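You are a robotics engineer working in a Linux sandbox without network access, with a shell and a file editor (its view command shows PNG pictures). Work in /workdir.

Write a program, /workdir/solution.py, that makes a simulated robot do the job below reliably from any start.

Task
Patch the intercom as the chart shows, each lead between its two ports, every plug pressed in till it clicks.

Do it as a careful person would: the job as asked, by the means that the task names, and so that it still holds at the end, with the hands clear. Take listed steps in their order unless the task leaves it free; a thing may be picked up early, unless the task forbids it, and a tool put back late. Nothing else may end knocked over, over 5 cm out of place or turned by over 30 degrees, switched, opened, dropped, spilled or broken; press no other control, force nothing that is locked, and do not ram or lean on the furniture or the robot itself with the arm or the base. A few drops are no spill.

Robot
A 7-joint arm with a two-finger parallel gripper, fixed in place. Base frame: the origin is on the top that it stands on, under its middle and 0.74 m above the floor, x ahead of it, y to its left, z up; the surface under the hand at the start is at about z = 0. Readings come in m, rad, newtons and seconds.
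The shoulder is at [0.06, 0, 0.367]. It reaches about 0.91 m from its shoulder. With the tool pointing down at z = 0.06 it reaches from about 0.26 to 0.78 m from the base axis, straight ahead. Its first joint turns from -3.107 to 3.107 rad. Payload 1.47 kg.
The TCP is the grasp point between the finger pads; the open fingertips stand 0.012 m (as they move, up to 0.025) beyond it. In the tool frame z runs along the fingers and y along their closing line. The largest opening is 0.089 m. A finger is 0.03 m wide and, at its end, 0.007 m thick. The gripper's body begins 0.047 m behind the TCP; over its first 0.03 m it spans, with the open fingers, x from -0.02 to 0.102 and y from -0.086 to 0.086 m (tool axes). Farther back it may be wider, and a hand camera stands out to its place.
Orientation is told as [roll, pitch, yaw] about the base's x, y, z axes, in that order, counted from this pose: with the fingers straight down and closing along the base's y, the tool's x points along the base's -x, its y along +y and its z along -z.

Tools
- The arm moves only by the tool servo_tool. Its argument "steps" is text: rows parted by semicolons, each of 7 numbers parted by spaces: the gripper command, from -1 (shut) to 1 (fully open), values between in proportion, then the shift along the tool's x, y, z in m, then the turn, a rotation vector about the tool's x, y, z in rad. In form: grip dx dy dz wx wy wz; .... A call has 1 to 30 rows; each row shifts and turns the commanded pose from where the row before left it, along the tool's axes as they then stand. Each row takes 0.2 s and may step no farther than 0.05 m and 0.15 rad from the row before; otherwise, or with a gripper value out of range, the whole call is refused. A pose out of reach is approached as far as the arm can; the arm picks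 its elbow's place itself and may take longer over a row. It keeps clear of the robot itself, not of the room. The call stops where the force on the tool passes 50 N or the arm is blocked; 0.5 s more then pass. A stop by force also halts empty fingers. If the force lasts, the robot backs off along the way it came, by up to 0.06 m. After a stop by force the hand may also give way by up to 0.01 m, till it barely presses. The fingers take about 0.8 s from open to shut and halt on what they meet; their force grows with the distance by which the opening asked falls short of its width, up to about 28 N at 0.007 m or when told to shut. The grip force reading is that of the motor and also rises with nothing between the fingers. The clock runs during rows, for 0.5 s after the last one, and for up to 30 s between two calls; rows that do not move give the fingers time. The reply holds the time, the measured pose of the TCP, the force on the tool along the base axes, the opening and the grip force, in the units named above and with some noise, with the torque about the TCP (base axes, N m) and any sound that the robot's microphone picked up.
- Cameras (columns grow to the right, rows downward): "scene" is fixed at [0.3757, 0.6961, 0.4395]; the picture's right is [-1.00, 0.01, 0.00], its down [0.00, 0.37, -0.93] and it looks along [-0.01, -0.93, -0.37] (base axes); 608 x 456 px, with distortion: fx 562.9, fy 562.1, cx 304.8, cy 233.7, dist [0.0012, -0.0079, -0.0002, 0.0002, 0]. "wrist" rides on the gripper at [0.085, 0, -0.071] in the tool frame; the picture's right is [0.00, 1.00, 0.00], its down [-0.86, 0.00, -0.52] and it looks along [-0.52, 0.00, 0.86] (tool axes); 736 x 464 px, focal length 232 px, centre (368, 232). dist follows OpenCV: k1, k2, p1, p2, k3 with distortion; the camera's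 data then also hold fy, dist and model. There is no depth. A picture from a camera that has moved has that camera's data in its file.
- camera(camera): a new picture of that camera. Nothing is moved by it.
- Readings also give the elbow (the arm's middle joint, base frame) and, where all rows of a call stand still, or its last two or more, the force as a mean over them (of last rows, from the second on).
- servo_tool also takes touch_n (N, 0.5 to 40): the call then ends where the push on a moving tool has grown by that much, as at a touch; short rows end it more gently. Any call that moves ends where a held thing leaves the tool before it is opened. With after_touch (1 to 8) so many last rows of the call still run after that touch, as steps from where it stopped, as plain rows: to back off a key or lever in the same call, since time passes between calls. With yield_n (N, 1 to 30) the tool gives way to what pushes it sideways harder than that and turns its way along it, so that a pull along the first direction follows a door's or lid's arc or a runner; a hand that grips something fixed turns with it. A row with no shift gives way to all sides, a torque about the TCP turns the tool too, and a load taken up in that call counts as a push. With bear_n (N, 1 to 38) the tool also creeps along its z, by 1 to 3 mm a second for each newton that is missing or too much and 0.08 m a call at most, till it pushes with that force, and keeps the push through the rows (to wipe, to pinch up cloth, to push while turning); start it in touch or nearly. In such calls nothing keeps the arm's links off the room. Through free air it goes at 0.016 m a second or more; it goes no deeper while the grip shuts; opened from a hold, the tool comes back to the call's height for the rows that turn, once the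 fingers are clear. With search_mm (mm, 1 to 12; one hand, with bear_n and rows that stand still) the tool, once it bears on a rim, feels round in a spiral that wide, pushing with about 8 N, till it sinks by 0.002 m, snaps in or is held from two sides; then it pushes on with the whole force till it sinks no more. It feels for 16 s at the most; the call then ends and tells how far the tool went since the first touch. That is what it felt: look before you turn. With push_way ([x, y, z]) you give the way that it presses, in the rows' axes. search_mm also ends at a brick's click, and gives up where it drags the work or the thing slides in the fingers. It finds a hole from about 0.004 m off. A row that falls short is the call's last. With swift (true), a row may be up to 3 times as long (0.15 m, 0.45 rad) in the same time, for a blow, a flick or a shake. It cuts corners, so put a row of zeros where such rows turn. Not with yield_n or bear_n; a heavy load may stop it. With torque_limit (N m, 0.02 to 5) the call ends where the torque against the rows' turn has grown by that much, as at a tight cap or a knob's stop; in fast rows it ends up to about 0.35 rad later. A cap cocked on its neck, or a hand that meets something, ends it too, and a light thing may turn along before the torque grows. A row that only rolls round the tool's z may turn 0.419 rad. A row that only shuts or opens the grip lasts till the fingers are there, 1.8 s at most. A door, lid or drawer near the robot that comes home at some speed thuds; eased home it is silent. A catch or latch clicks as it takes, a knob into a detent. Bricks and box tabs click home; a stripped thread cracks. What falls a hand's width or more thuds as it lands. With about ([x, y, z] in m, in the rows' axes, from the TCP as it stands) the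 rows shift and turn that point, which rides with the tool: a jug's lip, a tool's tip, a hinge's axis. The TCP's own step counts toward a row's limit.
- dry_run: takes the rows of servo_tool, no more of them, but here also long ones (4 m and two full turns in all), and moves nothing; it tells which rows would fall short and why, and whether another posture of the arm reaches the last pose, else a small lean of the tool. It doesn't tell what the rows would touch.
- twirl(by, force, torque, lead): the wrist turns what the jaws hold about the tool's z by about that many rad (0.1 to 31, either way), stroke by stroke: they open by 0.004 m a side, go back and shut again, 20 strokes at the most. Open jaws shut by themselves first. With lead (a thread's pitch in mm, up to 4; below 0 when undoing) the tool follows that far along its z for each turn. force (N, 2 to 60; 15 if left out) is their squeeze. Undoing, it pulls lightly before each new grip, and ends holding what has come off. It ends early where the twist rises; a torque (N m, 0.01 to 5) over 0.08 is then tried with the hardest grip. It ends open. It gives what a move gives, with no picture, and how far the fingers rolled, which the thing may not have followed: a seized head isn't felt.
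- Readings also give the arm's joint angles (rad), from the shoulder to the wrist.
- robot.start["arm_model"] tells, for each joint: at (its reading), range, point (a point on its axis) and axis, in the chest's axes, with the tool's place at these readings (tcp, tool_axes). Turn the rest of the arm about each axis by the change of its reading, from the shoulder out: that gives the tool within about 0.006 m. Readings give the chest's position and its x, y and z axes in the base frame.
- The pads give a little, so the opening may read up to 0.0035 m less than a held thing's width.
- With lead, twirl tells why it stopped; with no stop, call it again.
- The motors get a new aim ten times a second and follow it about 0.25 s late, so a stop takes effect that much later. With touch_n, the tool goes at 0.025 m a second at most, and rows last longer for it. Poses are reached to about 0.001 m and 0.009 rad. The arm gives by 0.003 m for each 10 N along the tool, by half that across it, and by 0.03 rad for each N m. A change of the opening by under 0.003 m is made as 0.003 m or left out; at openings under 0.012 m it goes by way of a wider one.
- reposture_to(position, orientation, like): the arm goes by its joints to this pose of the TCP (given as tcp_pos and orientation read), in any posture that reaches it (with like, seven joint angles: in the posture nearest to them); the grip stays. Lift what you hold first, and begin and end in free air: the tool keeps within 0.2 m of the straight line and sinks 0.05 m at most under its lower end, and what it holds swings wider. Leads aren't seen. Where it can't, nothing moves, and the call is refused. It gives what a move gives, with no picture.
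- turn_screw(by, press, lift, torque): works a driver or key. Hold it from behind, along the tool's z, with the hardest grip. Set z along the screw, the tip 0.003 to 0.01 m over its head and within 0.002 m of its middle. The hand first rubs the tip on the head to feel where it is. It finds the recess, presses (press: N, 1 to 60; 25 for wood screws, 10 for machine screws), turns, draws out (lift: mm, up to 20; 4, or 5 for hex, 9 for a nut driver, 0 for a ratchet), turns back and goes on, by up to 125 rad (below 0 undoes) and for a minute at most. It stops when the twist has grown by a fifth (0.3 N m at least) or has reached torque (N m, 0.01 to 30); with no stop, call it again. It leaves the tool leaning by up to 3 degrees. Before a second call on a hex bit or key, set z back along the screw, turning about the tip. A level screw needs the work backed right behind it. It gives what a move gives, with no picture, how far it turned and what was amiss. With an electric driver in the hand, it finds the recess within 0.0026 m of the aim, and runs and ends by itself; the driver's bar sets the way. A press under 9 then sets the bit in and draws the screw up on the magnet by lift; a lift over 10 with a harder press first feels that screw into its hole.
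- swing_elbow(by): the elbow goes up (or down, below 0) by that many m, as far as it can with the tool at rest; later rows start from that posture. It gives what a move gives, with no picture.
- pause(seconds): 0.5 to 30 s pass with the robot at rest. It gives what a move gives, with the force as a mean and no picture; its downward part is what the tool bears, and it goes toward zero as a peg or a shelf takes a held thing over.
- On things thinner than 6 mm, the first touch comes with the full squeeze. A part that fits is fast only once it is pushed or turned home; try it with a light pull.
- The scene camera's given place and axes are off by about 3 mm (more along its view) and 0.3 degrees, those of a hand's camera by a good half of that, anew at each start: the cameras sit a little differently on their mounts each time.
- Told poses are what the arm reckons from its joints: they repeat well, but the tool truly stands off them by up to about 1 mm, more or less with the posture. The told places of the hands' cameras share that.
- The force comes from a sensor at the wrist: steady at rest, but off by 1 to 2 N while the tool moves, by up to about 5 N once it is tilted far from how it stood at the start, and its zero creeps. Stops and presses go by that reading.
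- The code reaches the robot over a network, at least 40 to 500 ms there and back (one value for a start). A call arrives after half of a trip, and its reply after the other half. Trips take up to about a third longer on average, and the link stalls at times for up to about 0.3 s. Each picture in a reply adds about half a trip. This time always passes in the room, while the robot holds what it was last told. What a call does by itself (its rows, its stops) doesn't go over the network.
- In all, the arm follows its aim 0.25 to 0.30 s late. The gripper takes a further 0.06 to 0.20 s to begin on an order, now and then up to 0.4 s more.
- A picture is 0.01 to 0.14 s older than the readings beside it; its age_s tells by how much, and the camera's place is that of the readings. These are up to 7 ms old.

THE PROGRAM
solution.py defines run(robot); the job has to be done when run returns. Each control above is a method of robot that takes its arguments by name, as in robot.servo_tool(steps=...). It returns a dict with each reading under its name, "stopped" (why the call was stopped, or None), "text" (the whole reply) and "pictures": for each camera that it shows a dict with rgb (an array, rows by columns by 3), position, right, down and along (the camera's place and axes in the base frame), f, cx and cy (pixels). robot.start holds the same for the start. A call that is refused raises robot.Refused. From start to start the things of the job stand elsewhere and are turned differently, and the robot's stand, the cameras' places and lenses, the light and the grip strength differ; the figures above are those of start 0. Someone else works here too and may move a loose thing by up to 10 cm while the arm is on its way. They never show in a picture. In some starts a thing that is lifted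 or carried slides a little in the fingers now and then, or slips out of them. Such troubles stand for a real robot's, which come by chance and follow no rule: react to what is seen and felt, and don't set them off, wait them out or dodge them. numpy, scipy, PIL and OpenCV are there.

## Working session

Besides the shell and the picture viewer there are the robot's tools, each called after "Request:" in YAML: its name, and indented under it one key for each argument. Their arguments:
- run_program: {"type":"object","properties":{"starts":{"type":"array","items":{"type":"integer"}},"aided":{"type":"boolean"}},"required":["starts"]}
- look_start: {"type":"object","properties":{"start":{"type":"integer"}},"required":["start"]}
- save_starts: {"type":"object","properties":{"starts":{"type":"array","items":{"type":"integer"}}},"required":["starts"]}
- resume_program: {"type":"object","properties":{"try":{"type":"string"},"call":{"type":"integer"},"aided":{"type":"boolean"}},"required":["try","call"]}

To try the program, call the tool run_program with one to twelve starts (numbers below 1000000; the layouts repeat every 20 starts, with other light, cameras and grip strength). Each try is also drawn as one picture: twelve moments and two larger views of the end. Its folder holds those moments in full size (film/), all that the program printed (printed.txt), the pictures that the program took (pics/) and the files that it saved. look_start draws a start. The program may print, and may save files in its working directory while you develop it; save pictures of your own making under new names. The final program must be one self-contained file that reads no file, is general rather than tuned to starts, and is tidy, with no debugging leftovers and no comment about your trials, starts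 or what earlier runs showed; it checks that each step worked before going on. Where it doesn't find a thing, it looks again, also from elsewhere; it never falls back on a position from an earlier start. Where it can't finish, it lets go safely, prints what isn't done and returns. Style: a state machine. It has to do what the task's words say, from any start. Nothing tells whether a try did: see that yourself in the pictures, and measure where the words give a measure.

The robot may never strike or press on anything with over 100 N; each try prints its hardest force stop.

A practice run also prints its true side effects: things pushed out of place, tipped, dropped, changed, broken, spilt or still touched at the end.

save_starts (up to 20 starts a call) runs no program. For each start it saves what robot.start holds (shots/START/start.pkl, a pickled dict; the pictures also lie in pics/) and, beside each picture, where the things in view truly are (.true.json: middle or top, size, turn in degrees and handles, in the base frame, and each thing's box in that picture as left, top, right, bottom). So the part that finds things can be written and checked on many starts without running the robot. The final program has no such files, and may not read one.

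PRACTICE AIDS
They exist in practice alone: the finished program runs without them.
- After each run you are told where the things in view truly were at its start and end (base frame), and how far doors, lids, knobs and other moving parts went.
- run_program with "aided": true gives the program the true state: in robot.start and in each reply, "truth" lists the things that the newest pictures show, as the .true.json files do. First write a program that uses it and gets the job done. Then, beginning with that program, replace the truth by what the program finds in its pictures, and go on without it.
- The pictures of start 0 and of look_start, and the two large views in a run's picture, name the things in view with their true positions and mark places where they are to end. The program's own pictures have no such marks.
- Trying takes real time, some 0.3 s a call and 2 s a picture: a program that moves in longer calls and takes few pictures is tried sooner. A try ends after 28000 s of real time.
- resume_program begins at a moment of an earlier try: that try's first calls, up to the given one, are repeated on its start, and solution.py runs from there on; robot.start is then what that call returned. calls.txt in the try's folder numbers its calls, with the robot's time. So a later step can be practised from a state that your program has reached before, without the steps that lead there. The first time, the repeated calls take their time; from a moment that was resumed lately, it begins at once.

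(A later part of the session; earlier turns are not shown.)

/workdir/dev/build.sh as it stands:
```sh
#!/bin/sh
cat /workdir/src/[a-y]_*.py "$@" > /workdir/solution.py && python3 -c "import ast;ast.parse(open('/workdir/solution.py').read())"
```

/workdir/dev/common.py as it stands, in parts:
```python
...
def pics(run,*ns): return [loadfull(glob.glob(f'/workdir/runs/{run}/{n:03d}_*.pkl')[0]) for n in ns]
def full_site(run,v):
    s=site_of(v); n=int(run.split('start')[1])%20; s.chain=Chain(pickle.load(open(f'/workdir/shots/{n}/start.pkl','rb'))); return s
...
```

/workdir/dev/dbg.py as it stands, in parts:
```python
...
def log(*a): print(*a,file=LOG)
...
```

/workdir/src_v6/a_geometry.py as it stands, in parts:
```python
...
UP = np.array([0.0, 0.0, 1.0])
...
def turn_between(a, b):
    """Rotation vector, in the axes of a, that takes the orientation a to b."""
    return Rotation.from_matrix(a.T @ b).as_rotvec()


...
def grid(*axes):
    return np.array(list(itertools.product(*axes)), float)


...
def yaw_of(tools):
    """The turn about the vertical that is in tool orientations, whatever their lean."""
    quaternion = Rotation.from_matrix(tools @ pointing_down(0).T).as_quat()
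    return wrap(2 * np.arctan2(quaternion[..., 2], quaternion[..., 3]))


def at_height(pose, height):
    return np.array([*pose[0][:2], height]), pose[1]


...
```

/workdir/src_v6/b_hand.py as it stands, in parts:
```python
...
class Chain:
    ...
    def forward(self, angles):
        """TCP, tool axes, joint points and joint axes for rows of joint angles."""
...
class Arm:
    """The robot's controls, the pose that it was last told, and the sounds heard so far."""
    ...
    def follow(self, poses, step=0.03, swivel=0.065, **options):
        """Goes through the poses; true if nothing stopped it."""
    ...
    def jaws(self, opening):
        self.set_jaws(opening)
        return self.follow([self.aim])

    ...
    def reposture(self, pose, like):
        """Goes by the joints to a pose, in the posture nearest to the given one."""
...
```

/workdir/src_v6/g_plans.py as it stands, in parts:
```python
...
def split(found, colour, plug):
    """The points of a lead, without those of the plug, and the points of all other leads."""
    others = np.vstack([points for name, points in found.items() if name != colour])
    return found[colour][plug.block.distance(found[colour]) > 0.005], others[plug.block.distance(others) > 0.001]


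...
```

```bash
cd /workdir && python3 dev/why.py 032; grep -n "force" runs/032_start3/log.txt | grep -v "push on" | grep -v touch_n | head; grep -n "pop\|thud" runs/032_start3/log.txt runs/032_start2/log.txt | cut -c1-260; cat dev/lg.py
```

```text
/032_start2
  O0@584 POP [.608 .13 .007]n[-.89 .46 .]r.0 [.624 .165 .007]n[-.9 .43 .]r.0 g59/.0 g53/.0 GRAS STAN STAN BRIN FEEL FEEL SWEE FEEL SWEE PRES RELE INSP gone
  R0@685 [.28 .01 .009]n[-.75 -.66 .01]r.52 g0/ FIND GRAS MOVE
  O1@814 [.421 -.024 .022]n[.74 -.31 -.6]r.69ERR35 g30/1.7 GRAS STAN STAN STAN #857left STAN PUT_
  O1@865 [.479 -.052 .025]n[-.39 .01 -.92]r.03 g27/2.3 GRAS
/032_start3
  B1@551 [.18 -.251 .017]n[-.81 .35 -.47]r-.31 g35/.6 GRAS #564T
  B1@567 [.168 -.264 .014]n[.95 -.17 -.26]r.97 g49/.2 GRAS STAN STAN STAN BRIN FEEL PUT_
  B0@875 [.332 -.306 .023]n[-.02 -.64 -.77]r.63ERR53 g26/1.1 GRAS STAN #890T #892T PUT_ #894T
  B0@925 [.339 -.297 .029]n[.24 -.42 -.87]r-.29ERR14 g0/ FIND GRAS MOVE #952T
  B0@958 [.341 -.325 .017]n[.85 -.3 -.44]r.87 g45/1.9 GRAS STAN #974T #976T PUT_ #978T
  B0@984 [.316 -.315 .02]n[.66 -.41 -.63]r.18 g70/1.8 GRAS STAN STAN STAN STAN BRIN FEEL FEEL SWEE FEEL SWEE FEEL SWEE PRES FEEL SWEE PRES FEEL STAN PUT_ #1086T
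  B0@1091 [.348 -.071 .073]n[-.55 -.83 .08]r.9ERR26 g65/.9 GRAS #1102T
  B0@1105 [.352 -.073 .066]n[-1. -.05 -.07]r.3ERR23 g25/.6 GRAS STAN STAN STAN STAN BRIN FEEL PUT_ #1164T
  B0@1170 [.358 .024 .018]n[.23 .86 -.45]r.6ERR16 g29/.7 GRAS STAN #1188T STAN BRIN FEEL FEEL SWEE PRES FEEL SWEE PRES FEEL PUT_
  B0@1261 UNPL g80/.0 GRAS POP MOVE INSP
  B1@1362 noplug [.154 -.334 .014]n[-.94 -.09 -.32]r.47 g39/.7 GRAS STAN STAN STAN PUT_
  B1@1407 [.32 -.373 .009]n[.61 -.8 -.01]r-.38 g62/.3 GRAS STAN
/032_start5
  B1@79 [.273 -.057 .01]n[-.69 -.68 -.25]r-.11 g44/.2 GRAS STAN #95left PUT_
  Y1@359 [.19 .276 .014]n[-.25 .9 -.35]r.94ERR75 g0/ FIND REF GRAS
  Y1@387 [.191 .275 .014]n[-.25 .91 -.33]r.94ERR75 g0/ FIND REF GRAS #409T MOVE
/032_start7
  B1@483 [.198 -.379 .012]n[.01 -.97 -.24]r.97ERR87 g0/ FIND GRAS #504T
776:      #603 servo_ t1197 n4  [ 0.28  -0.3    0.052] F [-0.8 -0.4  1.3] w 0.016 J -0.0 0.0 -2.5 stopped in row 3: the force on the tool passed its limit at 50 N (the readings are from after the stop); the c 
runs/032_start3/log.txt:1632:      #1269 servo_ t2750 n3 {'touch_n': 16} [ 0.393 -0.102  0.11 ] F [ 0.7 -0.3  0.5] w 0.016 J 0.0 -0.0 -0.3  pop
runs/032_start3/log.txt:1642:      #1278 servo_ t2805 n1  [ 0.325 -0.503  0.234] F [ 0.9 -0.2  0.6] w 0.0889 J -0.3 -0.5 1.0  thud
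runs/032_start2/log.txt:768:      #597 servo_ t1312 n25 {'touch_n': 4.0} [ 0.281 -0.051  0.095] F [-1.   0.8  0.8] w 0.0299 J 0.0 -0.1 -0.9 stopped in row 3: the force on the tool changed by as much as was asked; the commanded pose now lies on the ro pop
runs/032_start2/log.txt:1102:      #857 servo_ t1887 n2  [ 0.47  -0.029  0.092] F [-2.2  1.7  0. ] w 0.0 J -0.3 0.7 1.7 stopped in row 2: the held thing left the tool; the commanded pose is now the measured one thud
import sys,re,glob
# lg.py run from_call to_call [v]
d=glob.glob(f'/workdir/runs/{sys.argv[1]}')[0]; a=int(sys.argv[2]) if len(sys.argv)>2 else 0; b=int(sys.argv[3]) if len(sys.argv)>3 else 1e9; v=len(sys.argv)>4
call=0; out=''; nr=0; pics=[]
for l in open(d+'/log.txt'):
    l=l.rstrip(); m=re.search(r'#(\d+) ',l) or re.search(r' call (\d+)',l)
    if m: call=int(m.group(1))
    if not a<=call<=b: continue
    l=re.sub(r'np\.float\d\d|array|, dtype=float32','',l); l=re.sub(r'\s+',' ',l).replace('[ ','[').replace(' ]',']')
    l=l.replace('the force on the tool changed by as much as was asked','TOUCH').replace('stopped in row','row').replace('it sank and bears again, or is held from two sides','SANK').replace("'touch_n': ",'T').replace('servo_ ','')
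    l=re.sub(r'; the? ?c?o?m?m?.*?( snap| thud| click|$)',r'\1',l)
    if 'no route' in l: nr+=1; last=l; continue
    if nr: print('  ',last,'x',nr); nr=0
    if l.startswith(' pic'): 
        pics.append(l[5:8]); continue
    if l.startswith('== CHOOSE'): continue
    if l.startswith(' #') and not v and not ('row' in l or 'thud' in l): continue
    print((('['+','.join(pics)+']') if pics else '')+l[:230]); pics=[]
```

```bash
cd /workdir && python3 dev/lg.py 032_start3 575 612 v; grep -n -i "113\|force stop\|limit" runs/032_start3/calls.txt runs/032_start3/printed.txt | cut -c1-300 | head; ls runs/032_start3 | grep -v "pkl\|\.st" ; grep -c . runs/032_start3/calls.txt; grep "limit" runs/032_start3/log.txt | cut -c1-250
```

```text
== GRASP blue (1, 1) call 575 t 1130 real 1778
 #576 repost t1134 n1 [0.15 -0.261 0.199] F [0.1 -0.1 -0.1] w 0.0304 J -0.0 0.4 -1.6
 #577 t1136 n6 [0.151 -0.262 0.099] F [0.4 -0.4 0.1] w 0.0304 J -0.3 1.2 -2.2
[072] shift [0. 0.]
 #579 t1140 n17 {T5} [0.162 -0.263 0.035] F [0. -0.1 0.2] w 0.0304 J -0.2 1.8 -2.8
 #580 t1142 n1 [0.162 -0.263 0.035] F [0. -0.2 0.5] w 0.016 J -0.2 1.8 -2.8
 #581 t1143 n1 [0.162 -0.263 0.038] F [-0.3 -0.4 -0.5] w 0.016 J -0.2 1.8 -2.8
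 #582 t1144 n3 {T5} [0.162 -0.263 0.053] F [0.1 -0.1 -0.5] w 0.016 J -0.2 1.7 -2.6
== STAND_UP blue (1, 1) call 582 t 1144 real 1793
 #583 t1154 n24 {T5} [0.201 -0.304 0.158] F [0.5 -0.2 -0.6] w 0.016 J -0.2 0.1 -2.3
 #584 t1156 n8 {T5} [0.217 -0.319 0.16] F [0.5 -0.4 -0.3] w 0.016 J -0.2 -0.0 -2.7
 #585 t1160 n3 {T5} [0.217 -0.319 0.08] F [-0.1 -0.2 -0.6] w 0.016 J -0.1 0.1 -2.7
 #586 t1162 n3 [0.218 -0.319 0.08] F [-0.1 -0.5 -0.8] w 0.016 J -0.1 0.1 -2.7
 #587 t1164 n7 {T4} [0.218 -0.318 0.05] F [0.1 -0.3 0.1] w 0.016 J -0.0 0.1 -2.8
 #588 t1167 n11 {T2.5} [0.218 -0.304 0.051] F [0.1 -1.4 -0.2] w 0.016 J -0.0 0.1 -2.7 row 10: TOUCH
 #589 t1168 n3 [0.218 -0.304 0.05] F [0.2 -0.3 1.1] w 0.016 J -0.0 0.1 -2.7
 #590 t1169 n1 [0.218 -0.304 0.05] F [-0.3 -3. 0.8] w 0.016 J -0.0 0.1 -2.7
 #591 t1170 n3 [0.218 -0.304 0.05] F [0. -2.8 1.] w 0.016 J -0.0 0.1 -2.7
 #592 t1172 n4 [0.218 -0.311 0.07] F [-0.1 -0.1 -0.3] w 0.016 J -0.0 0.1 -2.7
== STAND_UP blue (1, 1) call 592 t 1172 real 1855
 #593 t1179 n6 {T5} [0.28 -0.319 0.159] F [0.1 -0.5 -0.4] w 0.016 J -0.0 0.0 -2.5
 #594 t1183 n3 {T5} [0.28 -0.319 0.079] F [0.3 -0.2 -0.2] w 0.016 J -0.0 0.0 -2.5
 #595 t1185 n3 [0.28 -0.319 0.079] F [0.2 -0.1 -0.5] w 0.016 J -0.0 0.0 -2.5
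 #596 t1187 n7 {T4} [0.281 -0.319 0.049] F [0.5 -0.3 0.] w 0.016 J -0.0 0.0 -2.5
 #597 t1190 n11 {T2.5} [0.281 -0.304 0.049] F [1.1 -1.2 1.7] w 0.016 J -0.0 0.0 -2.5 row 10: TOUCH
 #598 t1191 n3 [0.281 -0.304 0.049] F [0.6 -1. 1.7] w 0.016 J -0.0 0.0 -2.5
 #599 t1192 n1 [0.281 -0.304 0.049] F [0.5 -3.1 2.3] w 0.016 J -0.0 0.0 -2.5
 #600 t1193 n3 [0.281 -0.304 0.049] F [0.8 -3.1 2.] w 0.016 J -0.0 0.0 -2.5
 wall [0.281 -0.285 0.02] grip [-9.3 16.6] 0.99 goal 0.04
 #601 t1195 n2 [0.281 -0.304 0.051] F [0.4 -9.3 -1.7] w 0.016 J -0.0 0.0 -2.5
 #602 t1196 n2 [0.281 -0.303 0.051] F [-0.2 -13.4 -0.8] w 0.016 J -0.0 0.0 -2.5
 #603 t1197 n4 [0.28 -0.3 0.052] F [-0.8 -0.4 1.3] w 0.016 J -0.0 0.0 -2.5 row 3: the force on the tool passed its limit at 50 N (the readings are from after the stop)
 #604 t1199 n5 [0.282 -0.295 0.063] F [0.3 -0.3 -0.5] w 0.016 J -0.0 0.0 -2.5
 #605 t1200 n3 [0.281 -0.288 0.068] F [0.1 -0.8 0.1] w 0.016 J -0.0 0.0 -2.5
 #606 t1202 n3 [0.281 -0.281 0.07] F [0.5 -0.4 0.2] w 0.016 J -0.0 0.0 -2.5
 #607 t1202 n1 [0.281 -0.279 0.07] F [0.4 -0.1 -0.3] w 0.016 J -0.0 0.0 -2.5
 #608 t1203 n1 [0.281 -0.277 0.07] F [0.3 -0.2 -0.2] w 0.016 J -0.0 0.0 -2.5
 turned 0.02
[073] held [-9.3 16.6] 0.02 seen None true pv [30.3 -32. 18.9] sl 0.00 tiperr [-39. 30.9 -2.2]
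 #610 t1205 n4 [0.282 -0.285 0.09] F [0.7 -0.3 -0.3] w 0.016 J -0.0 0.0 -2.5
== STAND_UP blue (1, 1) call 610 t 1205 real 1920
== BRING blue (1, 1) call 610 t 1205 real 1920
 #611 t1217 n25 {T5} [0.392 -0.133 0.166] F [0.3 0. -0.1] w 0.016 J 0.3 0.0 -0.6
 #612 t1219 n4 {T5} [0.403 -0.1 0.165] F [-0.2 -0.1 0.] w 0.016 J 0.4 0.0 -0.3
runs/032_start3/calls.txt:58:58 113.4 s servo_tool
runs/032_start3/calls.txt:113:113 222.2 s servo_tool
runs/032_start3/calls.txt:575:575 1130.1 s camera
runs/032_start3/calls.txt:576:576 1134.0 s reposture_to
runs/032_start3/calls.txt:577:577 1135.9 s servo_tool
runs/032_start3/calls.txt:578:578 1136.1 s camera
runs/032_start3/calls.txt:1113:1113 2300.0 s reposture_to
runs/032_start3/calls.txt:1130:1130 2350.6 s servo_tool
runs/032_start3/calls.txt:1131:1131 2356.6 s servo_tool
runs/032_start3/calls.txt:1132:1132 2358.0 s servo_tool
calls.txt
film
film.png
log.txt
pics
printed.txt
solution.py
1423
      #603 servo_ t1197 n4  [ 0.28  -0.3    0.052] F [-0.8 -0.4  1.3] w 0.016 J -0.0 0.0 -2.5 stopped in row 3: the force on the tool passed its limit at 50 N (the readings are from after the stop); the c 
      #1165 servo_ t2465 n30 {'touch_n': 3} [0.406 0.045 0.075] F [-0.2 -2.5  0.4] w 0.016 J -2.2 0.6 -1.1 stopped in row 30: the force on the tool passed its limit at 113 N (the readings are from after the stop); the 
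```

```bash
cd /workdir && python3 dev/lg.py 032_start3 1140 1172 v; sed -n 1160,1168p runs/032_start3/calls.txt; grep "#116[3-6] " runs/032_start3/log.txt
```

```text
 #1140 repost t2380 n1 [0.407 -0.325 0.24] F [0.7 -0.2 -0.1] w 0.016 J -0.4 -0.5 1.3
 #1141 t2387 n5 {T5} [0.407 -0.326 0.102] F [0.2 -0.5 0.4] w 0.016 J -0.4 -0.6 1.5
 #1142 t2388 n3 [0.407 -0.326 0.102] F [0.7 -0.3 0.5] w 0.016 J -0.4 -0.6 1.5
 #1143 t2390 n7 {T4} [0.407 -0.326 0.073] F [0.6 -1.2 2.8] w 0.016 J -0.4 -0.6 1.5
 #1144 t2392 n11 {T2.5} [0.407 -0.325 0.072] F [0.3 -2.1 1.1] w 0.016 J -0.4 -0.6 1.5 row 3: TOUCH
 #1145 t2393 n3 [0.407 -0.325 0.072] F [0.2 -2.1 1.6] w 0.016 J -0.5 -0.6 1.5
 wall [0.407 -0.286 0.045] grip [-14.3 15.3] -1.51 goal -0.04
 #1146 t2394 n2 [0.406 -0.321 0.071] F [0.6 -3.4 1.5] w 0.016 J -0.5 -0.6 1.6
 #1147 t2396 n6 [0.407 -0.316 0.087] F [1.1 -0.5 0.] w 0.016 J -0.4 -0.6 1.5
 #1148 t2397 n2 [0.406 -0.314 0.09] F [1.2 -0.4 0.1] w 0.016 J -0.2 -0.5 1.3
 #1149 t2398 n2 [0.407 -0.311 0.092] F [0.7 -0.6 0.2] w 0.016 J -0.1 -0.3 1.2
 #1150 t2400 n2 [0.408 -0.306 0.092] F [1.1 -0.6 -0.1] w 0.016 J -0.0 -0.2 1.1
 #1151 t2401 n2 [0.407 -0.303 0.092] F [1.3 -0.5 0.1] w 0.016 J 0.1 -0.1 0.9
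 #1152 t2402 n1 [0.407 -0.303 0.092] F [0.9 -0.2 -0.2] w 0.016 J 0.1 -0.1 0.9
 turned -0.06
[140] held [-14.3 15.3] -0.06 seen [-14.3 15.3] -0.06 true pv [1.2 -0.4 17.6] sl -1.44 tiperr [18. 0.1 23.5]
 #1154 t2404 n4 [0.406 -0.31 0.111] F [1.3 -0.5 -0.3] w 0.016 J 0.1 -0.1 0.9
== STAND_UP blue (0, 4) call 1154 t 2404 real 4432
== BRING blue (0, 4) call 1154 t 2404 real 4432
 #1155 t2415 n23 {T5} [0.286 -0.273 0.249] F [1.4 0.1 -0.3] w 0.016 J 0.1 -0.0 1.8
 #1156 t2418 n8 {T5} [0.239 -0.249 0.248] F [1.4 -0.8 -0.2] w 0.016 J 0.1 0.0 2.2
 #1157 t2425 n5 {T5} [0.239 -0.248 0.108] F [1. -0.5 0.2] w 0.016 J 0.1 -0.1 2.3
== FEEL_LID blue (0, 4) call 1157 t 2425 real 4481
 #1158 t2426 n2 [0.239 -0.248 0.108] F [1. -0.7 0.3] w 0.016 J 0.1 -0.1 2.3
[141] #1160 t2429 n8 {T4} [0.223 -0.248 0.09] F [1.4 -0.6 0.4] w 0.016 J 0.1 -0.2 2.4
 #1161 t2432 n13 {T3} [0.223 -0.248 0.064] F [1.1 -0.3 0.4] w 0.016 J 0.0 -0.3 2.4
== PUT_DOWN blue (0, 4) call 1161 t 2432 real 4498
 #1162 t2444 n21 {T5} [0.307 -0.218 0.231] F [1.3 -0.7 0.6] w 0.016 J 0.2 -0.0 1.6
 #1163 t2452 n28 {T5} [0.413 -0.07 0.205] F [1.3 -1. -0.2] w 0.016 J 0.2 -0.1 0.5
 #1164 t2458 n28 {T5} [0.398 0.049 0.187] F [0.8 -3.7 -1.2] w 0.016 J -0.5 0.2 -0.8 row 20: TOUCH
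 #1165 t2465 n30 {T3} [0.406 0.045 0.075] F [-0.2 -2.5 0.4] w 0.016 J -2.2 0.6 -1.1 row 30: the force on the tool passed its limit at 113 N (the readings are from after the stop)
 #1166 t2467 n1 [0.408 0.048 0.076] F [0.5 -0.7 0.2] w 0.0242 J -2.2 0.6 -1.1
 #1167 t2468 n1 [0.408 0.048 0.079] F [1. -0.6 0.2] w 0.0242 J -2.2 0.6 -1.1
 #1168 t2474 n30 {T3.0} [0.408 0.047 0.225] F [1. -0.6 -0.1] w 0.0242 J -0.3 0.1 -0.5
 #1169 t2476 n2 {T3.0} [0.408 0.047 0.235] F [0.5 -0.5 -0.2] w 0.0242 J -0.3 0.0 -0.5
 #1170 t2477 n1 [0.408 0.047 0.235] F [0.6 -0.7 -0.1] w 0.0889 J -0.3 0.1 -0.5
== FIND_PLUG blue (0, 4) call 1170 t 2477 real 4612
 #1171 t2479 n1 [0.408 0.047 0.235] F [0.7 -0.6 -0.1] w 0.03 J -0.3 0.1 -0.5
 #1172 repost t2481 n1 [0.484 -0.086 0.224] F [0.9 -0.3 0.4] w 0.03 J -0.0 -0.0 -0.7
1160 2428.6 s servo_tool
1161 2432.0 s servo_tool
1162 2443.9 s servo_tool
1163 2452.3 s servo_tool
1164 2458.3 s servo_tool
1165 2465.4 s servo_tool
1166 2466.6 s servo_tool
1167 2467.7 s servo_tool
1168 2474.4 s servo_tool
      #1163 servo_ t2452 n28 {'touch_n': 5} [ 0.413 -0.07   0.205] F [ 1.3 -1.  -0.2] w 0.016 J 0.2 -0.1 0.5  
      #1164 servo_ t2458 n28 {'touch_n': 5} [0.398 0.049 0.187] F [ 0.8 -3.7 -1.2] w 0.016 J -0.5 0.2 -0.8 stopped in row 20: the force on the tool changed by as much as was asked; the commanded pose now lies on the r 
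      #1165 servo_ t2465 n30 {'touch_n': 3} [0.406 0.045 0.075] F [-0.2 -2.5  0.4] w 0.016 J -2.2 0.6 -1.1 stopped in row 30: the force on the tool passed its limit at 113 N (the readings are from after the stop); the 
      #1166 servo_ t2467 n1  [0.408 0.048 0.076] F [ 0.5 -0.7  0.2] w 0.0242 J -2.2 0.6 -1.1  
```

View /workdir/runs/032_start3/film.png

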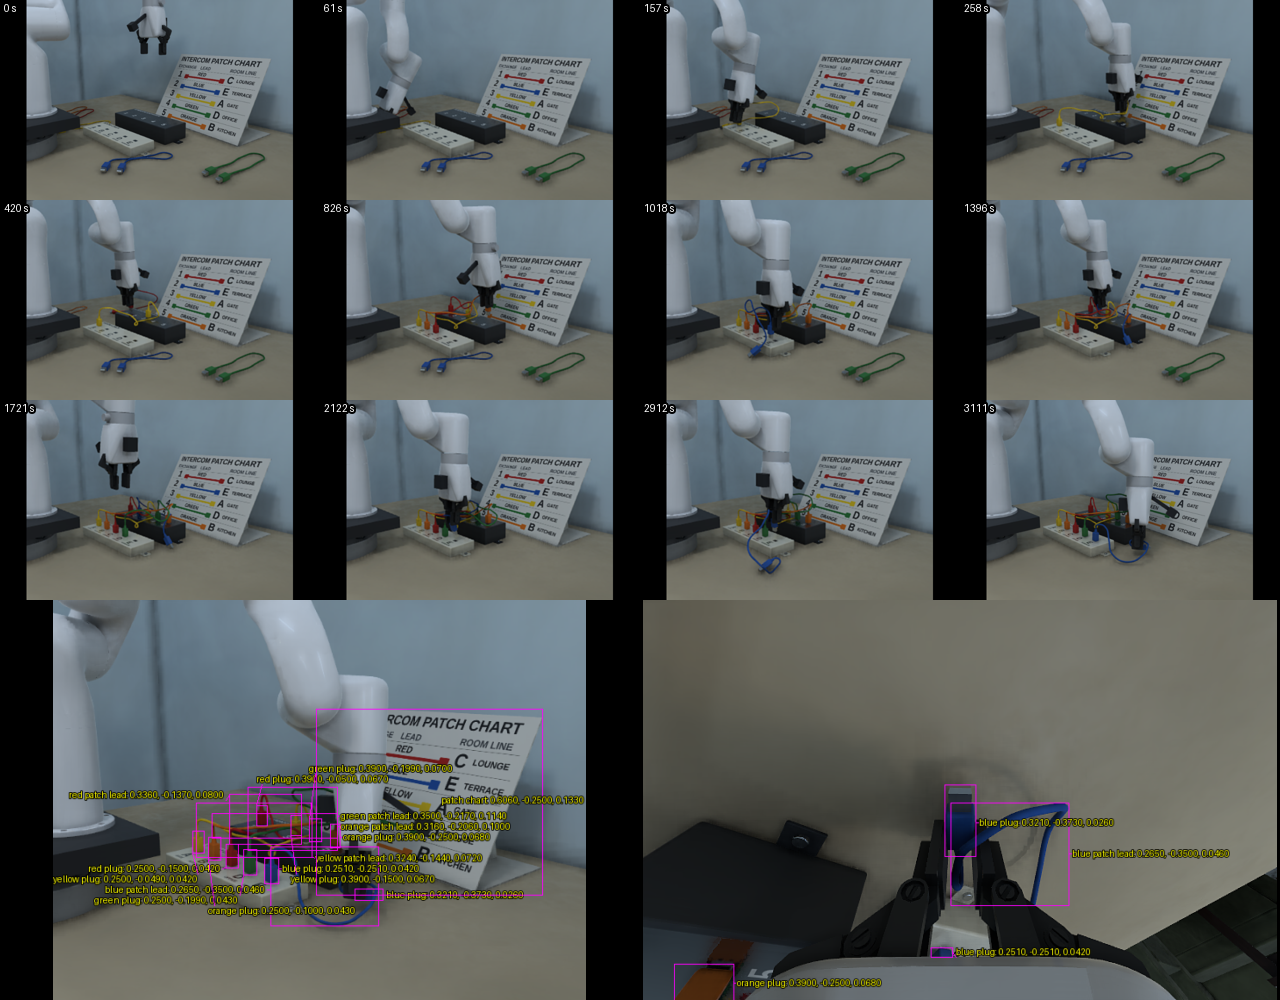

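```bash
cd /workdir && cat dev/xlib.py dev/x1.py dev/common.py | head -120; cat > dev/s_j.py <<'EOF'
import re,glob,sys,numpy as np
for d in sorted(glob.glob('/workdir/runs/0[23]*')):
    if int(d.split('/')[-1][:3])<int(sys.argv[1]): continue
    try: L=open(d+'/log.txt').read().split('\n')
    except: continue
    prev=None; st=''
    for l in L:
        if l.startswith('=='): st=l.split()[1]
        m=re.search(r'#(\d+) (\w+) t(\d+) n(\d+) (\{.*?\})? ?\[(.*?)\] F \[(.*?)\] w (\S+) J (\S+) (\S+) (\S+)(.*)',l)
        if not m: continue
        p=np.array(m[6].split(),float); J=np.array([m[9],m[10],m[11]],float)
        if prev is not None and m[2]=='servo_' and (abs(J[0]-prev[1][0])>0.9 or abs(J[1]-prev[1][1])>1.5):
            print(d[-11:],st[:5],m[1],'n',m[4],'dt',int(m[3])-prev[2],prev[0],p,'r %.2f'%np.hypot(p[0]-.06,p[1]),prev[1],J,m[12][:50])
        prev=p,J,int(m[3])
EOF
python3 dev/s_j.py 25
```

```text
import pickle
np.set_printoptions(precision=3,suppress=True,linewidth=200)
SH=[]
def snap(arm,label,scene=True):
    r=arm.robot.camera(camera='wrist'); w=np.asarray(r['pictures']['wrist']['rgb'])[...,:3]
    im=np.ascontiguousarray(cv2.resize(w[104:,68:668],(400,240),interpolation=cv2.INTER_AREA))
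    if scene:
        p=arm.robot.camera(camera='scene')['pictures']['scene']; A=np.array([p[k] for k in('right','down','along')]); l=A@(arm.position+[0,0,.03]-np.array(p['position'])); c=np.array([p['cx'],p['cy']])+p['f']*l[:2]/l[2]
        H=p['f']*.12/l[2]; S=120/H; s=cv2.warpAffine(np.asarray(p['rgb'])[...,:3],np.array([[S,0,-(c[0]-H)*S],[0,S,-(c[1]-H)*S]]),(240,240),flags=cv2.INTER_CUBIC)
        im=np.hstack([im,s])
    im=np.ascontiguousarray(cv2.convertScaleAbs(im,alpha=1.35)); cv2.putText(im,label,(4,16),0,.55,(255,0,255),2); SH.append(im)
    cols=2 if scene else 3; o=np.zeros((-(-len(SH)//cols)*240,cols*im.shape[1],3),np.uint8)
    for i,x in enumerate(SH): o[i//cols*240:i//cols*240+240,i%cols*x.shape[1]:(i%cols+1)*x.shape[1]]=x
    cv2.imwrite('sheet.png',o[...,::-1])
def say(arm,t=''): print(t,arm.position,arm.force.round(1),arm.torque.round(2),arm.opening,'STOP' if arm.reply['stopped'] else '',arm.reply.get('heard') or '')
def run(robot):
    d=pickle.loads(bytes.fromhex(RESUME)); j=Job(robot); s=d['site']; j.site.boxes=[Box(p,n) for p,n in zip(s[0],('room','exchange'))]; j.site.chart,j.site.seated=s[1:]
    arm=j.arm; arm.set_jaws(0.03); arm.shift(-0.012*UP); arm.rest(); say(arm,'start')
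    _f=arm.follow
    def f(*a,**k): r=_f(*a,**k); say(arm,''); return r
    arm.follow=f; _s=j.shrug
    def s(o,side,size,h):
        print('shrug',side@arm.axes,size); _s(o,side,1,h); snap(arm,'shrugged')
    j.shrug=s
    print(j.climb(0.225)); snap(arm,'end')
import sys,pickle,time,glob,os
exec(''.join(open(f).read() for f in sorted(glob.glob('/workdir/src/[a-y]_*.py'))))
np.set_printoptions(precision=3,suppress=True,linewidth=200)
def loadv(f):
    p=pickle.load(open(f,'rb')); r=p['read']
    v=View(p,np.array(r['tcp_pos']),Rotation.from_euler('xyz',r['orientation']).as_matrix()@TOOL_AT_ZERO,r['gripper_width']); v.truth=p['truth']; return v
S12=(0,1,2,3,4,5,8,9,10,13,17,19)
PAINT={'red':(255,0,0),'orange':(255,128,0),'yellow':(255,255,0),'green':(0,255,0),'blue':(0,80,255)}
def paint(v): return np.clip(sum(v.colour[k][...,None]*np.array(c) for k,c in PAINT.items())+0.2*v.grey[...,None],0,255).astype(np.uint8)
def bright(im): return cv2.convertScaleAbs(im,alpha=min(2.2,235/np.percentile(im,97)))
def sheet(ims,cols,f='/workdir/dev/v.png'):
    H=max(i.shape[0] for i in ims);W=max(i.shape[1] for i in ims); o=np.zeros((-(-len(ims)//cols)*H,cols*W,3),np.uint8)
    for i,im in enumerate(ims): o[i//cols*H:i//cols*H+im.shape[0],i%cols*W:i%cols*W+im.shape[1]]=im
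    cv2.imwrite(f,o[...,::-1])
def loadfull(f):
    p=pickle.load(open(f,'rb')); v=loadv(f); v.remount(p['mount'])
    if p['white'] is not None: v.sort_colours(p['white'])
    v.raw=p; return v
def true_plugs(truth,col):
    out=[]
    for t in truth or []:
        if t['name']==col+' plug':
            y=np.radians(t['yaw']-90); ti=np.radians(t['tilt']); n=np.sin(ti)*heading(y)-np.cos(ti)*UP
            out.append((np.array(t['centre'])+0.0105*n,n))
    return out
def crop(v,X,H=40,S=5,img=None):
    c=v.project(X)[0]; M=np.array([[S,0,-(c[0]-H)*S],[0,S,-(c[1]-H)*S]])
    im=cv2.warpAffine(v.rgb if img is None else img,M,(2*H*S,2*H*S),flags=cv2.INTER_CUBIC)
    return (bright(im) if img is None else im),lambda P:((v.project(P)[0]-c+H)*S)
def hull(im,uv,col): cv2.polylines(im,[cv2.convexHull((uv*16).astype(np.int32))],True,col,1,cv2.LINE_AA,4)
def site_of(v):
    s=Site(None); s.boxes=[Box(p,n) for p,n in zip(v.raw['boxes'],('room','exchange'))]; s.chart=v.raw['chart']; s.seated=v.raw.get('seated',{}); return s
def draw_plug(im,pr,p,col=(255,255,255)):
    hull(im,pr(p.origin+grid((-.008,.008),(-.007,.007),(-.025,0))@p.axes.T),col); hull(im,pr(p.origin+grid((-.00585,.00585),(-.004,.004),(.014,0))@p.axes.T),(0,255,255))
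def pics(run,*ns): return [loadfull(glob.glob(f'/workdir/runs/{run}/{n:03d}_*.pkl')[0]) for n in ns]
def full_site(run,v):
    s=site_of(v); n=int(run.split('start')[1])%20; s.chain=Chain(pickle.load(open(f'/workdir/shots/{n}/start.pkl','rb'))); return s
def dots(im,uv,col):
    for u in uv: cv2.circle(im,tuple(np.round(u).astype(int).tolist()),1,col,-1)
025_start17 STAND 262 n 27 dt 8 [ 0.251 -0.144  0.049] [ 0.292 -0.118  0.121] r 0.26 [ 0.  -1.6 -0.3] [ 0.1  0.1 -0.5]   
025_start17 STAND 853 n 26 dt 12 [0.209 0.505 0.045] [0.297 0.32  0.143] r 0.40 [ 0.  -0.   1.5] [ 1.   0.3 -0.6]   
/025_start4 PUT_D 691 n 27 dt 11 [ 0.307 -0.153  0.069] [ 0.314 -0.268  0.194] r 0.37 [-0.   2.  -2.9] [ 0.5  0.3 -0.3]   
/025_start9 PUT_D 163 n 25 dt 14 [0.341 0.06  0.09 ] [0.491 0.137 0.072] r 0.45 [-0.   0.  -1.4] [-0.3 -1.9 -0.7]   
/025_start9 SWEEP 274 n 11 dt 4 [ 0.199 -0.127  0.079] [ 0.199 -0.084  0.079] r 0.16 [-0.2  0.5 -2.9] [-1.7 -1.  -1.8]   
/025_start9 STAND 581 n 26 dt 7 [ 0.306 -0.326  0.045] [ 0.326 -0.311  0.141] r 0.41 [-0.   0.  -1.2] [-1.   0.1  0.4]   
/031_start0 STAND 33 n 26 dt 7 [ 0.123 -0.366  0.046] [ 0.159 -0.341  0.109] r 0.36 [-0.   0.  -0.6] [-1.1  0.7  0.8]   
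/031_start0 STAND 434 n 26 dt 8 [ 0.44  -0.07   0.044] [ 0.436 -0.093  0.148] r 0.39 [-0.   0.1  0.7] [ 1.4  0.7 -1.5]   
031_start10 MOVE_ 597 n 24 dt 6 [ 0.32  -0.3    0.034] [ 0.329 -0.419  0.035] r 0.50 [ 0.6 -0.3  0.4] [-0.7 -0.9  1.3]   
031_start10 MOVE_ 609 n 16 dt 3 [ 0.319 -0.42   0.035] [ 0.379 -0.369  0.035] r 0.49 [-0.7 -0.9  1.4] [ 0.5 -1.2  1.1]   
031_start10 STAND 875 n 27 dt 7 [ 0.137 -0.284  0.047] [ 0.218 -0.289  0.11 ] r 0.33 [ 0.1 -1.9  2.7] [ 0.6 -0.1 -0.1]   
031_start11 STAND 566 n 24 dt 9 [ 0.239 -0.426  0.044] [ 0.282 -0.374  0.163] r 0.43 [ 0.  -0.  -0.8] [-1.2 -0.2  0.9]   
/031_start6 STAND 332 n 19 dt 8 [0.428 0.201 0.105] [0.47  0.188 0.143] r 0.45 [0.  0.  0.1] [-1.  -0.6  1.1]   
/032_start2 STAND 615 n 24 dt 12 [0.619 0.125 0.044] [ 0.492 -0.033  0.159] r 0.43 [-0.   0.   0.7] [ 1.2  0.3 -1.3]   
/032_start2 STAND 733 n 27 dt 9 [0.349 0.132 0.048] [0.312 0.073 0.14 ] r 0.26 [-0.1  1.8 -2.5] [-0.2 -0.   0.2]   
/032_start3 STAND 583 n 24 dt 10 [ 0.162 -0.263  0.053] [ 0.201 -0.304  0.158] r 0.34 [-0.2  1.7 -2.6] [-0.2  0.1 -2.3]   
/032_start3 STAND 742 n 26 dt 10 [ 0.303 -0.495  0.044] [ 0.281 -0.325  0.165] r 0.39 [ 0.  0. -1.] [-1.7 -0.2  1. ]   
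/032_start3 PUT_D 1165 n 30 dt 7 [0.398 0.049 0.187] [0.406 0.045 0.075] r 0.35 [-0.5  0.2 -0.8] [-2.2  0.6 -1.1]  stopped in row 30: the force on the tool passed i
/032_start3 PUT_D 1168 n 30 dt 6 [0.408 0.048 0.079] [0.408 0.047 0.225] r 0.35 [-2.2  0.6 -1.1] [-0.3  0.1 -0.5]   
/032_start3 PUT_D 1252 n 28 dt 7 [ 0.414 -0.04   0.168] [0.349 0.114 0.15 ] r 0.31 [-0.  -0.3  0.4] [-1.4 -0.1 -1.4]   
/032_start7 RELEA 275 n 13 dt 3 [ 0.248 -0.245  0.113] [ 0.239 -0.307  0.113] r 0.36 [-0.1  0.  -2.5] [-0.3 -1.7 -1. ]   
```

```bash
cd /workdir && cat > dev/t_r.py <<'EOF'
exec(open('/workdir/dev/common.py').read())
v=pics('032_start3',141)[0]; s=full_site('032_start3',v); ch=s.chain
print(v.raw['read']['joint angles'])
for p,J in (([0.398,0.049,0.187],[-.5,.2,-.8]),([0.406,0.045,0.075],[-2.2,.6,-1.1]),([0.408,0.047,0.225],[-.3,.1,-.5]),([0.413,-0.07,0.205],[.2,-.1,.5])):
    out=set()
    for j1,j6 in grid((0,1,2),(0.5,1.2)):
        def A(x): return np.array([x[0],x[1],J[0],x[2],J[1],x[3],J[2]])
        def f(x):
            t,R,_,_=ch.forward(A(x)[None]); return np.r_[t[0]-p,0.02*R[0][2,1]]
        r=least_squares(f,[j1,0,2.2,j6]); t,R,P,_=ch.forward(A(r.x)[None])
        out.add(str((A(r.x).round(2),round(float(r.cost),7),'yaw',round(float(yaw_of(R[0])),2),'lean',round(float(np.arcsin(-R[0][2,0])),2),'elbow',P[0,3].round(2))))
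    print(p,*out,sep='\n  ')
EOF
python3 dev/t_r.py; grep -A3 "#1165" runs/032_start3/log.txt | cut -c1-400; sed -n 1,40p runs/032_start3/printed.txt | cut -c1-300
```

```text
[-1.089, 0.019, 0.148, 2.808, -0.141, 0.347, 2.34]
[0.398, 0.049, 0.187]
  (array([ 0.55, -0.34, -0.5 ,  2.94,  0.2 ,  0.21, -0.8 ]), 0.0, 'yaw', 0.66, 'lean', -0.36, 'elbow', array([ 0.03, -0.05,  0.66]))
  (array([-0.47, -2.25, -0.5 ,  3.92,  0.2 ,  0.7 , -0.8 ]), 7e-07, 'yaw', 0.39, 'lean', -0.97, 'elbow', array([-0.18,  0.09,  0.22]))
[0.406, 0.045, 0.075]
  (array([-0.91,  1.22, -2.2 ,  4.17,  0.6 ,  1.  , -1.1 ]), 0.0, 'yaw', 2.81, 'lean', 0.79, 'elbow', array([ 0.19, -0.23,  0.5 ]))
  (array([ 0.64,  2.88, -2.2 ,  2.26,  0.6 ,  3.99, -1.1 ]), 0.0, 'yaw', -1.9, 'lean', 0.65, 'elbow', array([0.17, 0.03, 0.09]))
  (array([ 5.37,  1.22, -2.2 ,  4.17,  0.6 ,  1.  , -1.1 ]), 0.0, 'yaw', 2.81, 'lean', 0.79, 'elbow', array([ 0.19, -0.23,  0.5 ]))
  (array([ 2.34, -0.48, -2.2 ,  2.85,  0.6 , -0.39, -1.1 ]), 0.0, 'yaw', 0.52, 'lean', -0.35, 'elbow', array([ 0.2 , -0.09,  0.61]))
[0.408, 0.047, 0.225]
  (array([-0.19, -2.35, -0.3 ,  3.91,  0.1 ,  0.56, -0.5 ]), 3e-06, 'yaw', 0.35, 'lean', -1.05, 'elbow', array([-0.18,  0.03,  0.2 ]))
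  (array([ 0.35, -0.45, -0.3 ,  2.94,  0.1 ,  0.27, -0.5 ]), 0.0, 'yaw', 0.47, 'lean', -0.4, 'elbow', array([-0.01, -0.04,  0.65]))
[0.413, -0.07, 0.205]
  (array([ 2.81, -0.71,  0.2 ,  5.11, -0.1 , -1.33,  0.5 ]), 0.0, 'yaw', 2.49, 'lean', -0.07, 'elbow', array([ 0.2 , -0.06,  0.62]))
  (array([ 0.06, -2.56,  0.2 ,  3.94, -0.1 ,  0.86,  0.5 ]), 7.2e-06, 'yaw', -0.53, 'lean', -0.89, 'elbow', array([-0.15, -0.  ,  0.15]))
  (array([-0.36, -0.28,  0.2 ,  2.8 , -0.1 ,  0.4 ,  0.5 ]), 0.0, 'yaw', -0.57, 'lean', -0.24, 'elbow', array([0.03, 0.02, 0.66]))
      #1165 servo_ t2465 n30 {'touch_n': 3} [0.406 0.045 0.075] F [-0.2 -2.5  0.4] w 0.016 J -2.2 0.6 -1.1 stopped in row 30: the force on the tool passed its limit at 113 N (the readings are from after the stop); the 
      #1166 servo_ t2467 n1  [0.408 0.048 0.076] F [ 0.5 -0.7  0.2] w 0.0242 J -2.2 0.6 -1.1  
      #1167 servo_ t2468 n1  [0.408 0.048 0.079] F [ 1.  -0.6  0.2] w 0.0242 J -2.2 0.6 -1.1  
      #1168 servo_ t2474 n30 {'touch_n': 3.0} [0.408 0.047 0.225] F [ 1.  -0.6 -0.1] w 0.0242 J -0.3 0.1 -0.5  
BMC Y0:fgsssblwlwpR Y1:fgsssblwpR R1:fgssblwlwlwlwpR R0:fgssbllwpR O0:+ O1:fgssblwlwlwpR B0:fgssblwlwlwlwlwpR B1:fg B1:fgsssbld B1:fgssbllwlwpR G0:fgssbllwpR G1:fgssblwllwlwpRI B0:fgsd B0:fcgm B0:fgsd B0:fgssssbllwlwlwplwplsd B0:fg B0:fgssssbld B0:fgssbllwplwpld B0:UgmI B0:fgssbllwlwlwpR B1:fgsssd B
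```

```bash
cd /workdir && cat > dev/x2.py <<'EOF'

np.set_printoptions(precision=3,suppress=True,linewidth=200)
def run(robot):
    arm=Arm(robot); print(arm.chain.limits.T)
    def say(t=''): print(t,arm.position,'err',((arm.position-want[0])*1000).round(0),turn_between(want[1],arm.axes).round(2),arm.force.round(1),arm.angles.round(2),round(arm.reply['time'],1),(arm.reply['stopped'] or '')[:70])
    arm.jaws(0.016)
    for dj,chunk in ((0,30),(0,5),(0.5,30)):
        q=np.array([0.55+dj,-0.34,-0.5,2.94,0.2,0.21,-0.8]); t,R,_,_=arm.chain.forward(q[None]); want=t[0],R[0]
        arm.reposture(at_height(want,0.3),q); arm.reposture(want,q); say('at')
        for i in range(0,30,chunk):
            want=want[0]-0.004*chunk*UP,want[1]
            ok=arm.follow([want],step=0.004,touch_n=3); say('down')
            if not ok: break
        want=at_height(want,0.25); arm.follow([want],step=0.005,touch_n=5); say('up')
EOF
sh dev/build.sh dev/x2.py
```

```text
(no output)
```

Request:
run_program:
  starts: [3]
  aided: true

```text
start 3: the program ran to its end; ended at 64 s after 21 calls; force stops 0; side effects: none; picture: runs/033_start3/film.png
truly, at the start (base frame, m): red patch lead middle [0.34, 0.234, 0.003]; red plug middle [0.262, 0.147, 0.007], turned -51.0 degrees; blue patch lead middle [0.229, -0.314, 0.003]; blue plug middle [0.118, -0.294, 0.007], turned -53.0 degrees; blue plug middle [0.143, -0.327, 0.007], turned -53.0 degrees; yellow patch lead middle [0.277, 0.06, 0.003]; yellow plug middle [0.16, 0.058, 0.007], turned -99.0 degrees; green patch lead middle [0.403, -0.521, 0.003]; green plug middle [0.29, -0.492, 0.007], turned -94.0 degrees; green plug middle [0.287, -0.534, 0.007], turned -94.0 degrees; orange patch lead middle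 [0.338, 0.31, 0.003]; patch chart middle [0.606, -0.25, 0.133], turned -95.0 degrees
truly, at the end (base frame, m): red patch lead middle [0.34, 0.234, 0.003]; red plug middle [0.236, 0.18, 0.007], turned -51.0 degrees; blue patch lead middle [0.229, -0.314, 0.003]; blue plug middle [0.118, -0.294, 0.007], turned -53.0 degrees; blue plug middle [0.143, -0.327, 0.007], turned -53.0 degrees; yellow patch lead middle [0.277, 0.06, 0.003]; yellow plug middle [0.167, 0.1, 0.007], turned -99.0 degrees; yellow plug middle [0.16, 0.058, 0.007], turned -99.0 degrees; green patch lead middle [0.403, -0.521, 0.003]; green plug middle [0.29, -0.492, 0.007], turned -94.0 degrees; green plug middle [0.287, -0.534, 0.007], turned -94.0 degrees; orange patch lead middle [0.338, 0.31, 0.003]; orange plug middle [0.225, 0.281, 0.007], turned -67.0 degrees; orange plug middle [0.242, 0.243, 0.007], turned -66.0 degrees
[[-3.054 -2.025 -3.054 -0.052 -3.054 -1.658 -3.054]
 [ 3.054  2.059  3.054  3.159  3.054  3.107  3.054]]
at [0.397 0.05  0.187] err [-0. -0. -0.] [ 0. -0. -0.] [ 0.1  0.  -0.3] [ 0.56 -0.35 -0.52  2.94  0.16  0.21 -0.77] 7.2 
down [0.397 0.05  0.068] err [-0. -0.  1.] [-0. -0. -0.] [ 0.  -0.5  0.1] [ 2.28 -0.53 -2.18  2.86  0.57 -0.38 -1.26] 14.0 
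up [0.396 0.05  0.249] err [-1. -1. -1.] [-0.  0. -0.] [ 0.5 -0.1 -0.1] [ 0.34 -0.56 -0.3   2.88  0.09  0.5  -0.68] 22.9 
at [0.397 0.05  0.186] err [-0. -0. -0.] [-0. -0.  0.] [-0.1  0.2  0.1] [ 0.56 -0.34 -0.52  2.94  0.16  0.21 -0.77] 25.6 
down [0.398 0.051 0.167] err [0. 0. 0.] [-0. -0.  0.] [-0.3 -0.1  0.2] [ 0.74 -0.27 -0.67  2.94  0.28  0.12 -0.87] 27.4 
down [0.397 0.05  0.147] err [ 0. -0.  0.] [-0. -0.  0.] [ 0.1 -0.1  0.3] [ 1.11 -0.21 -1.    2.93  0.46  0.02 -1.02] 29.2 
down [0.398 0.051 0.128] err [1. 1. 1.] [-0. -0.  0.] [-0.2  0.3  0.1] [ 1.64 -0.23 -1.52  2.92  0.51 -0.08 -1.08] 31.1 
down [0.397 0.05  0.107] err [-0.  0.  0.] [-0. -0.  0.] [ 0.  -0.1 -0.1] [ 2.   -0.3  -1.89  2.91  0.49 -0.18 -1.1 ] 32.9 
down [0.398 0.05  0.088] err [0. 0. 1.] [-0. -0.  0.] [-0.2 -0.1  0. ] [ 2.19 -0.4  -2.09  2.88  0.5  -0.28 -1.15] 34.6 
down [0.397 0.05  0.068] err [ 0. -0.  1.] [-0. -0.  0.] [ 0.  -0.4  0.2] [ 2.28 -0.53 -2.17  2.85  0.59 -0.38 -1.27] 36.4 
up [0.397 0.049 0.25 ] err [-1. -1. -0.] [-0. -0.  0.] [ 0.1 -0.5  0.1] [ 0.33 -0.56 -0.3   2.88  0.09  0.5  -0.68] 45.3 
at [0.331 0.206 0.187] err [-0.  1. -0.] [ 0. -0. -0.] [-0.1  0.  -0.1] [ 1.05 -0.34 -0.49  2.94  0.21  0.21 -0.81] 48.3 
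down [0.331 0.205 0.068] err [-0. -1.  1.] [-0. -0.  0.] [0.3 0.2 0. ] [ 2.78 -0.52 -2.19  2.86  0.55 -0.38 -1.23] 55.1 
up [0.332 0.205 0.249] err [-0. -1. -1.] [-0.  0.  0.] [ 0.  -0.5  0.1] [ 0.85 -0.56 -0.32  2.88  0.08  0.5  -0.67] 64.0
```

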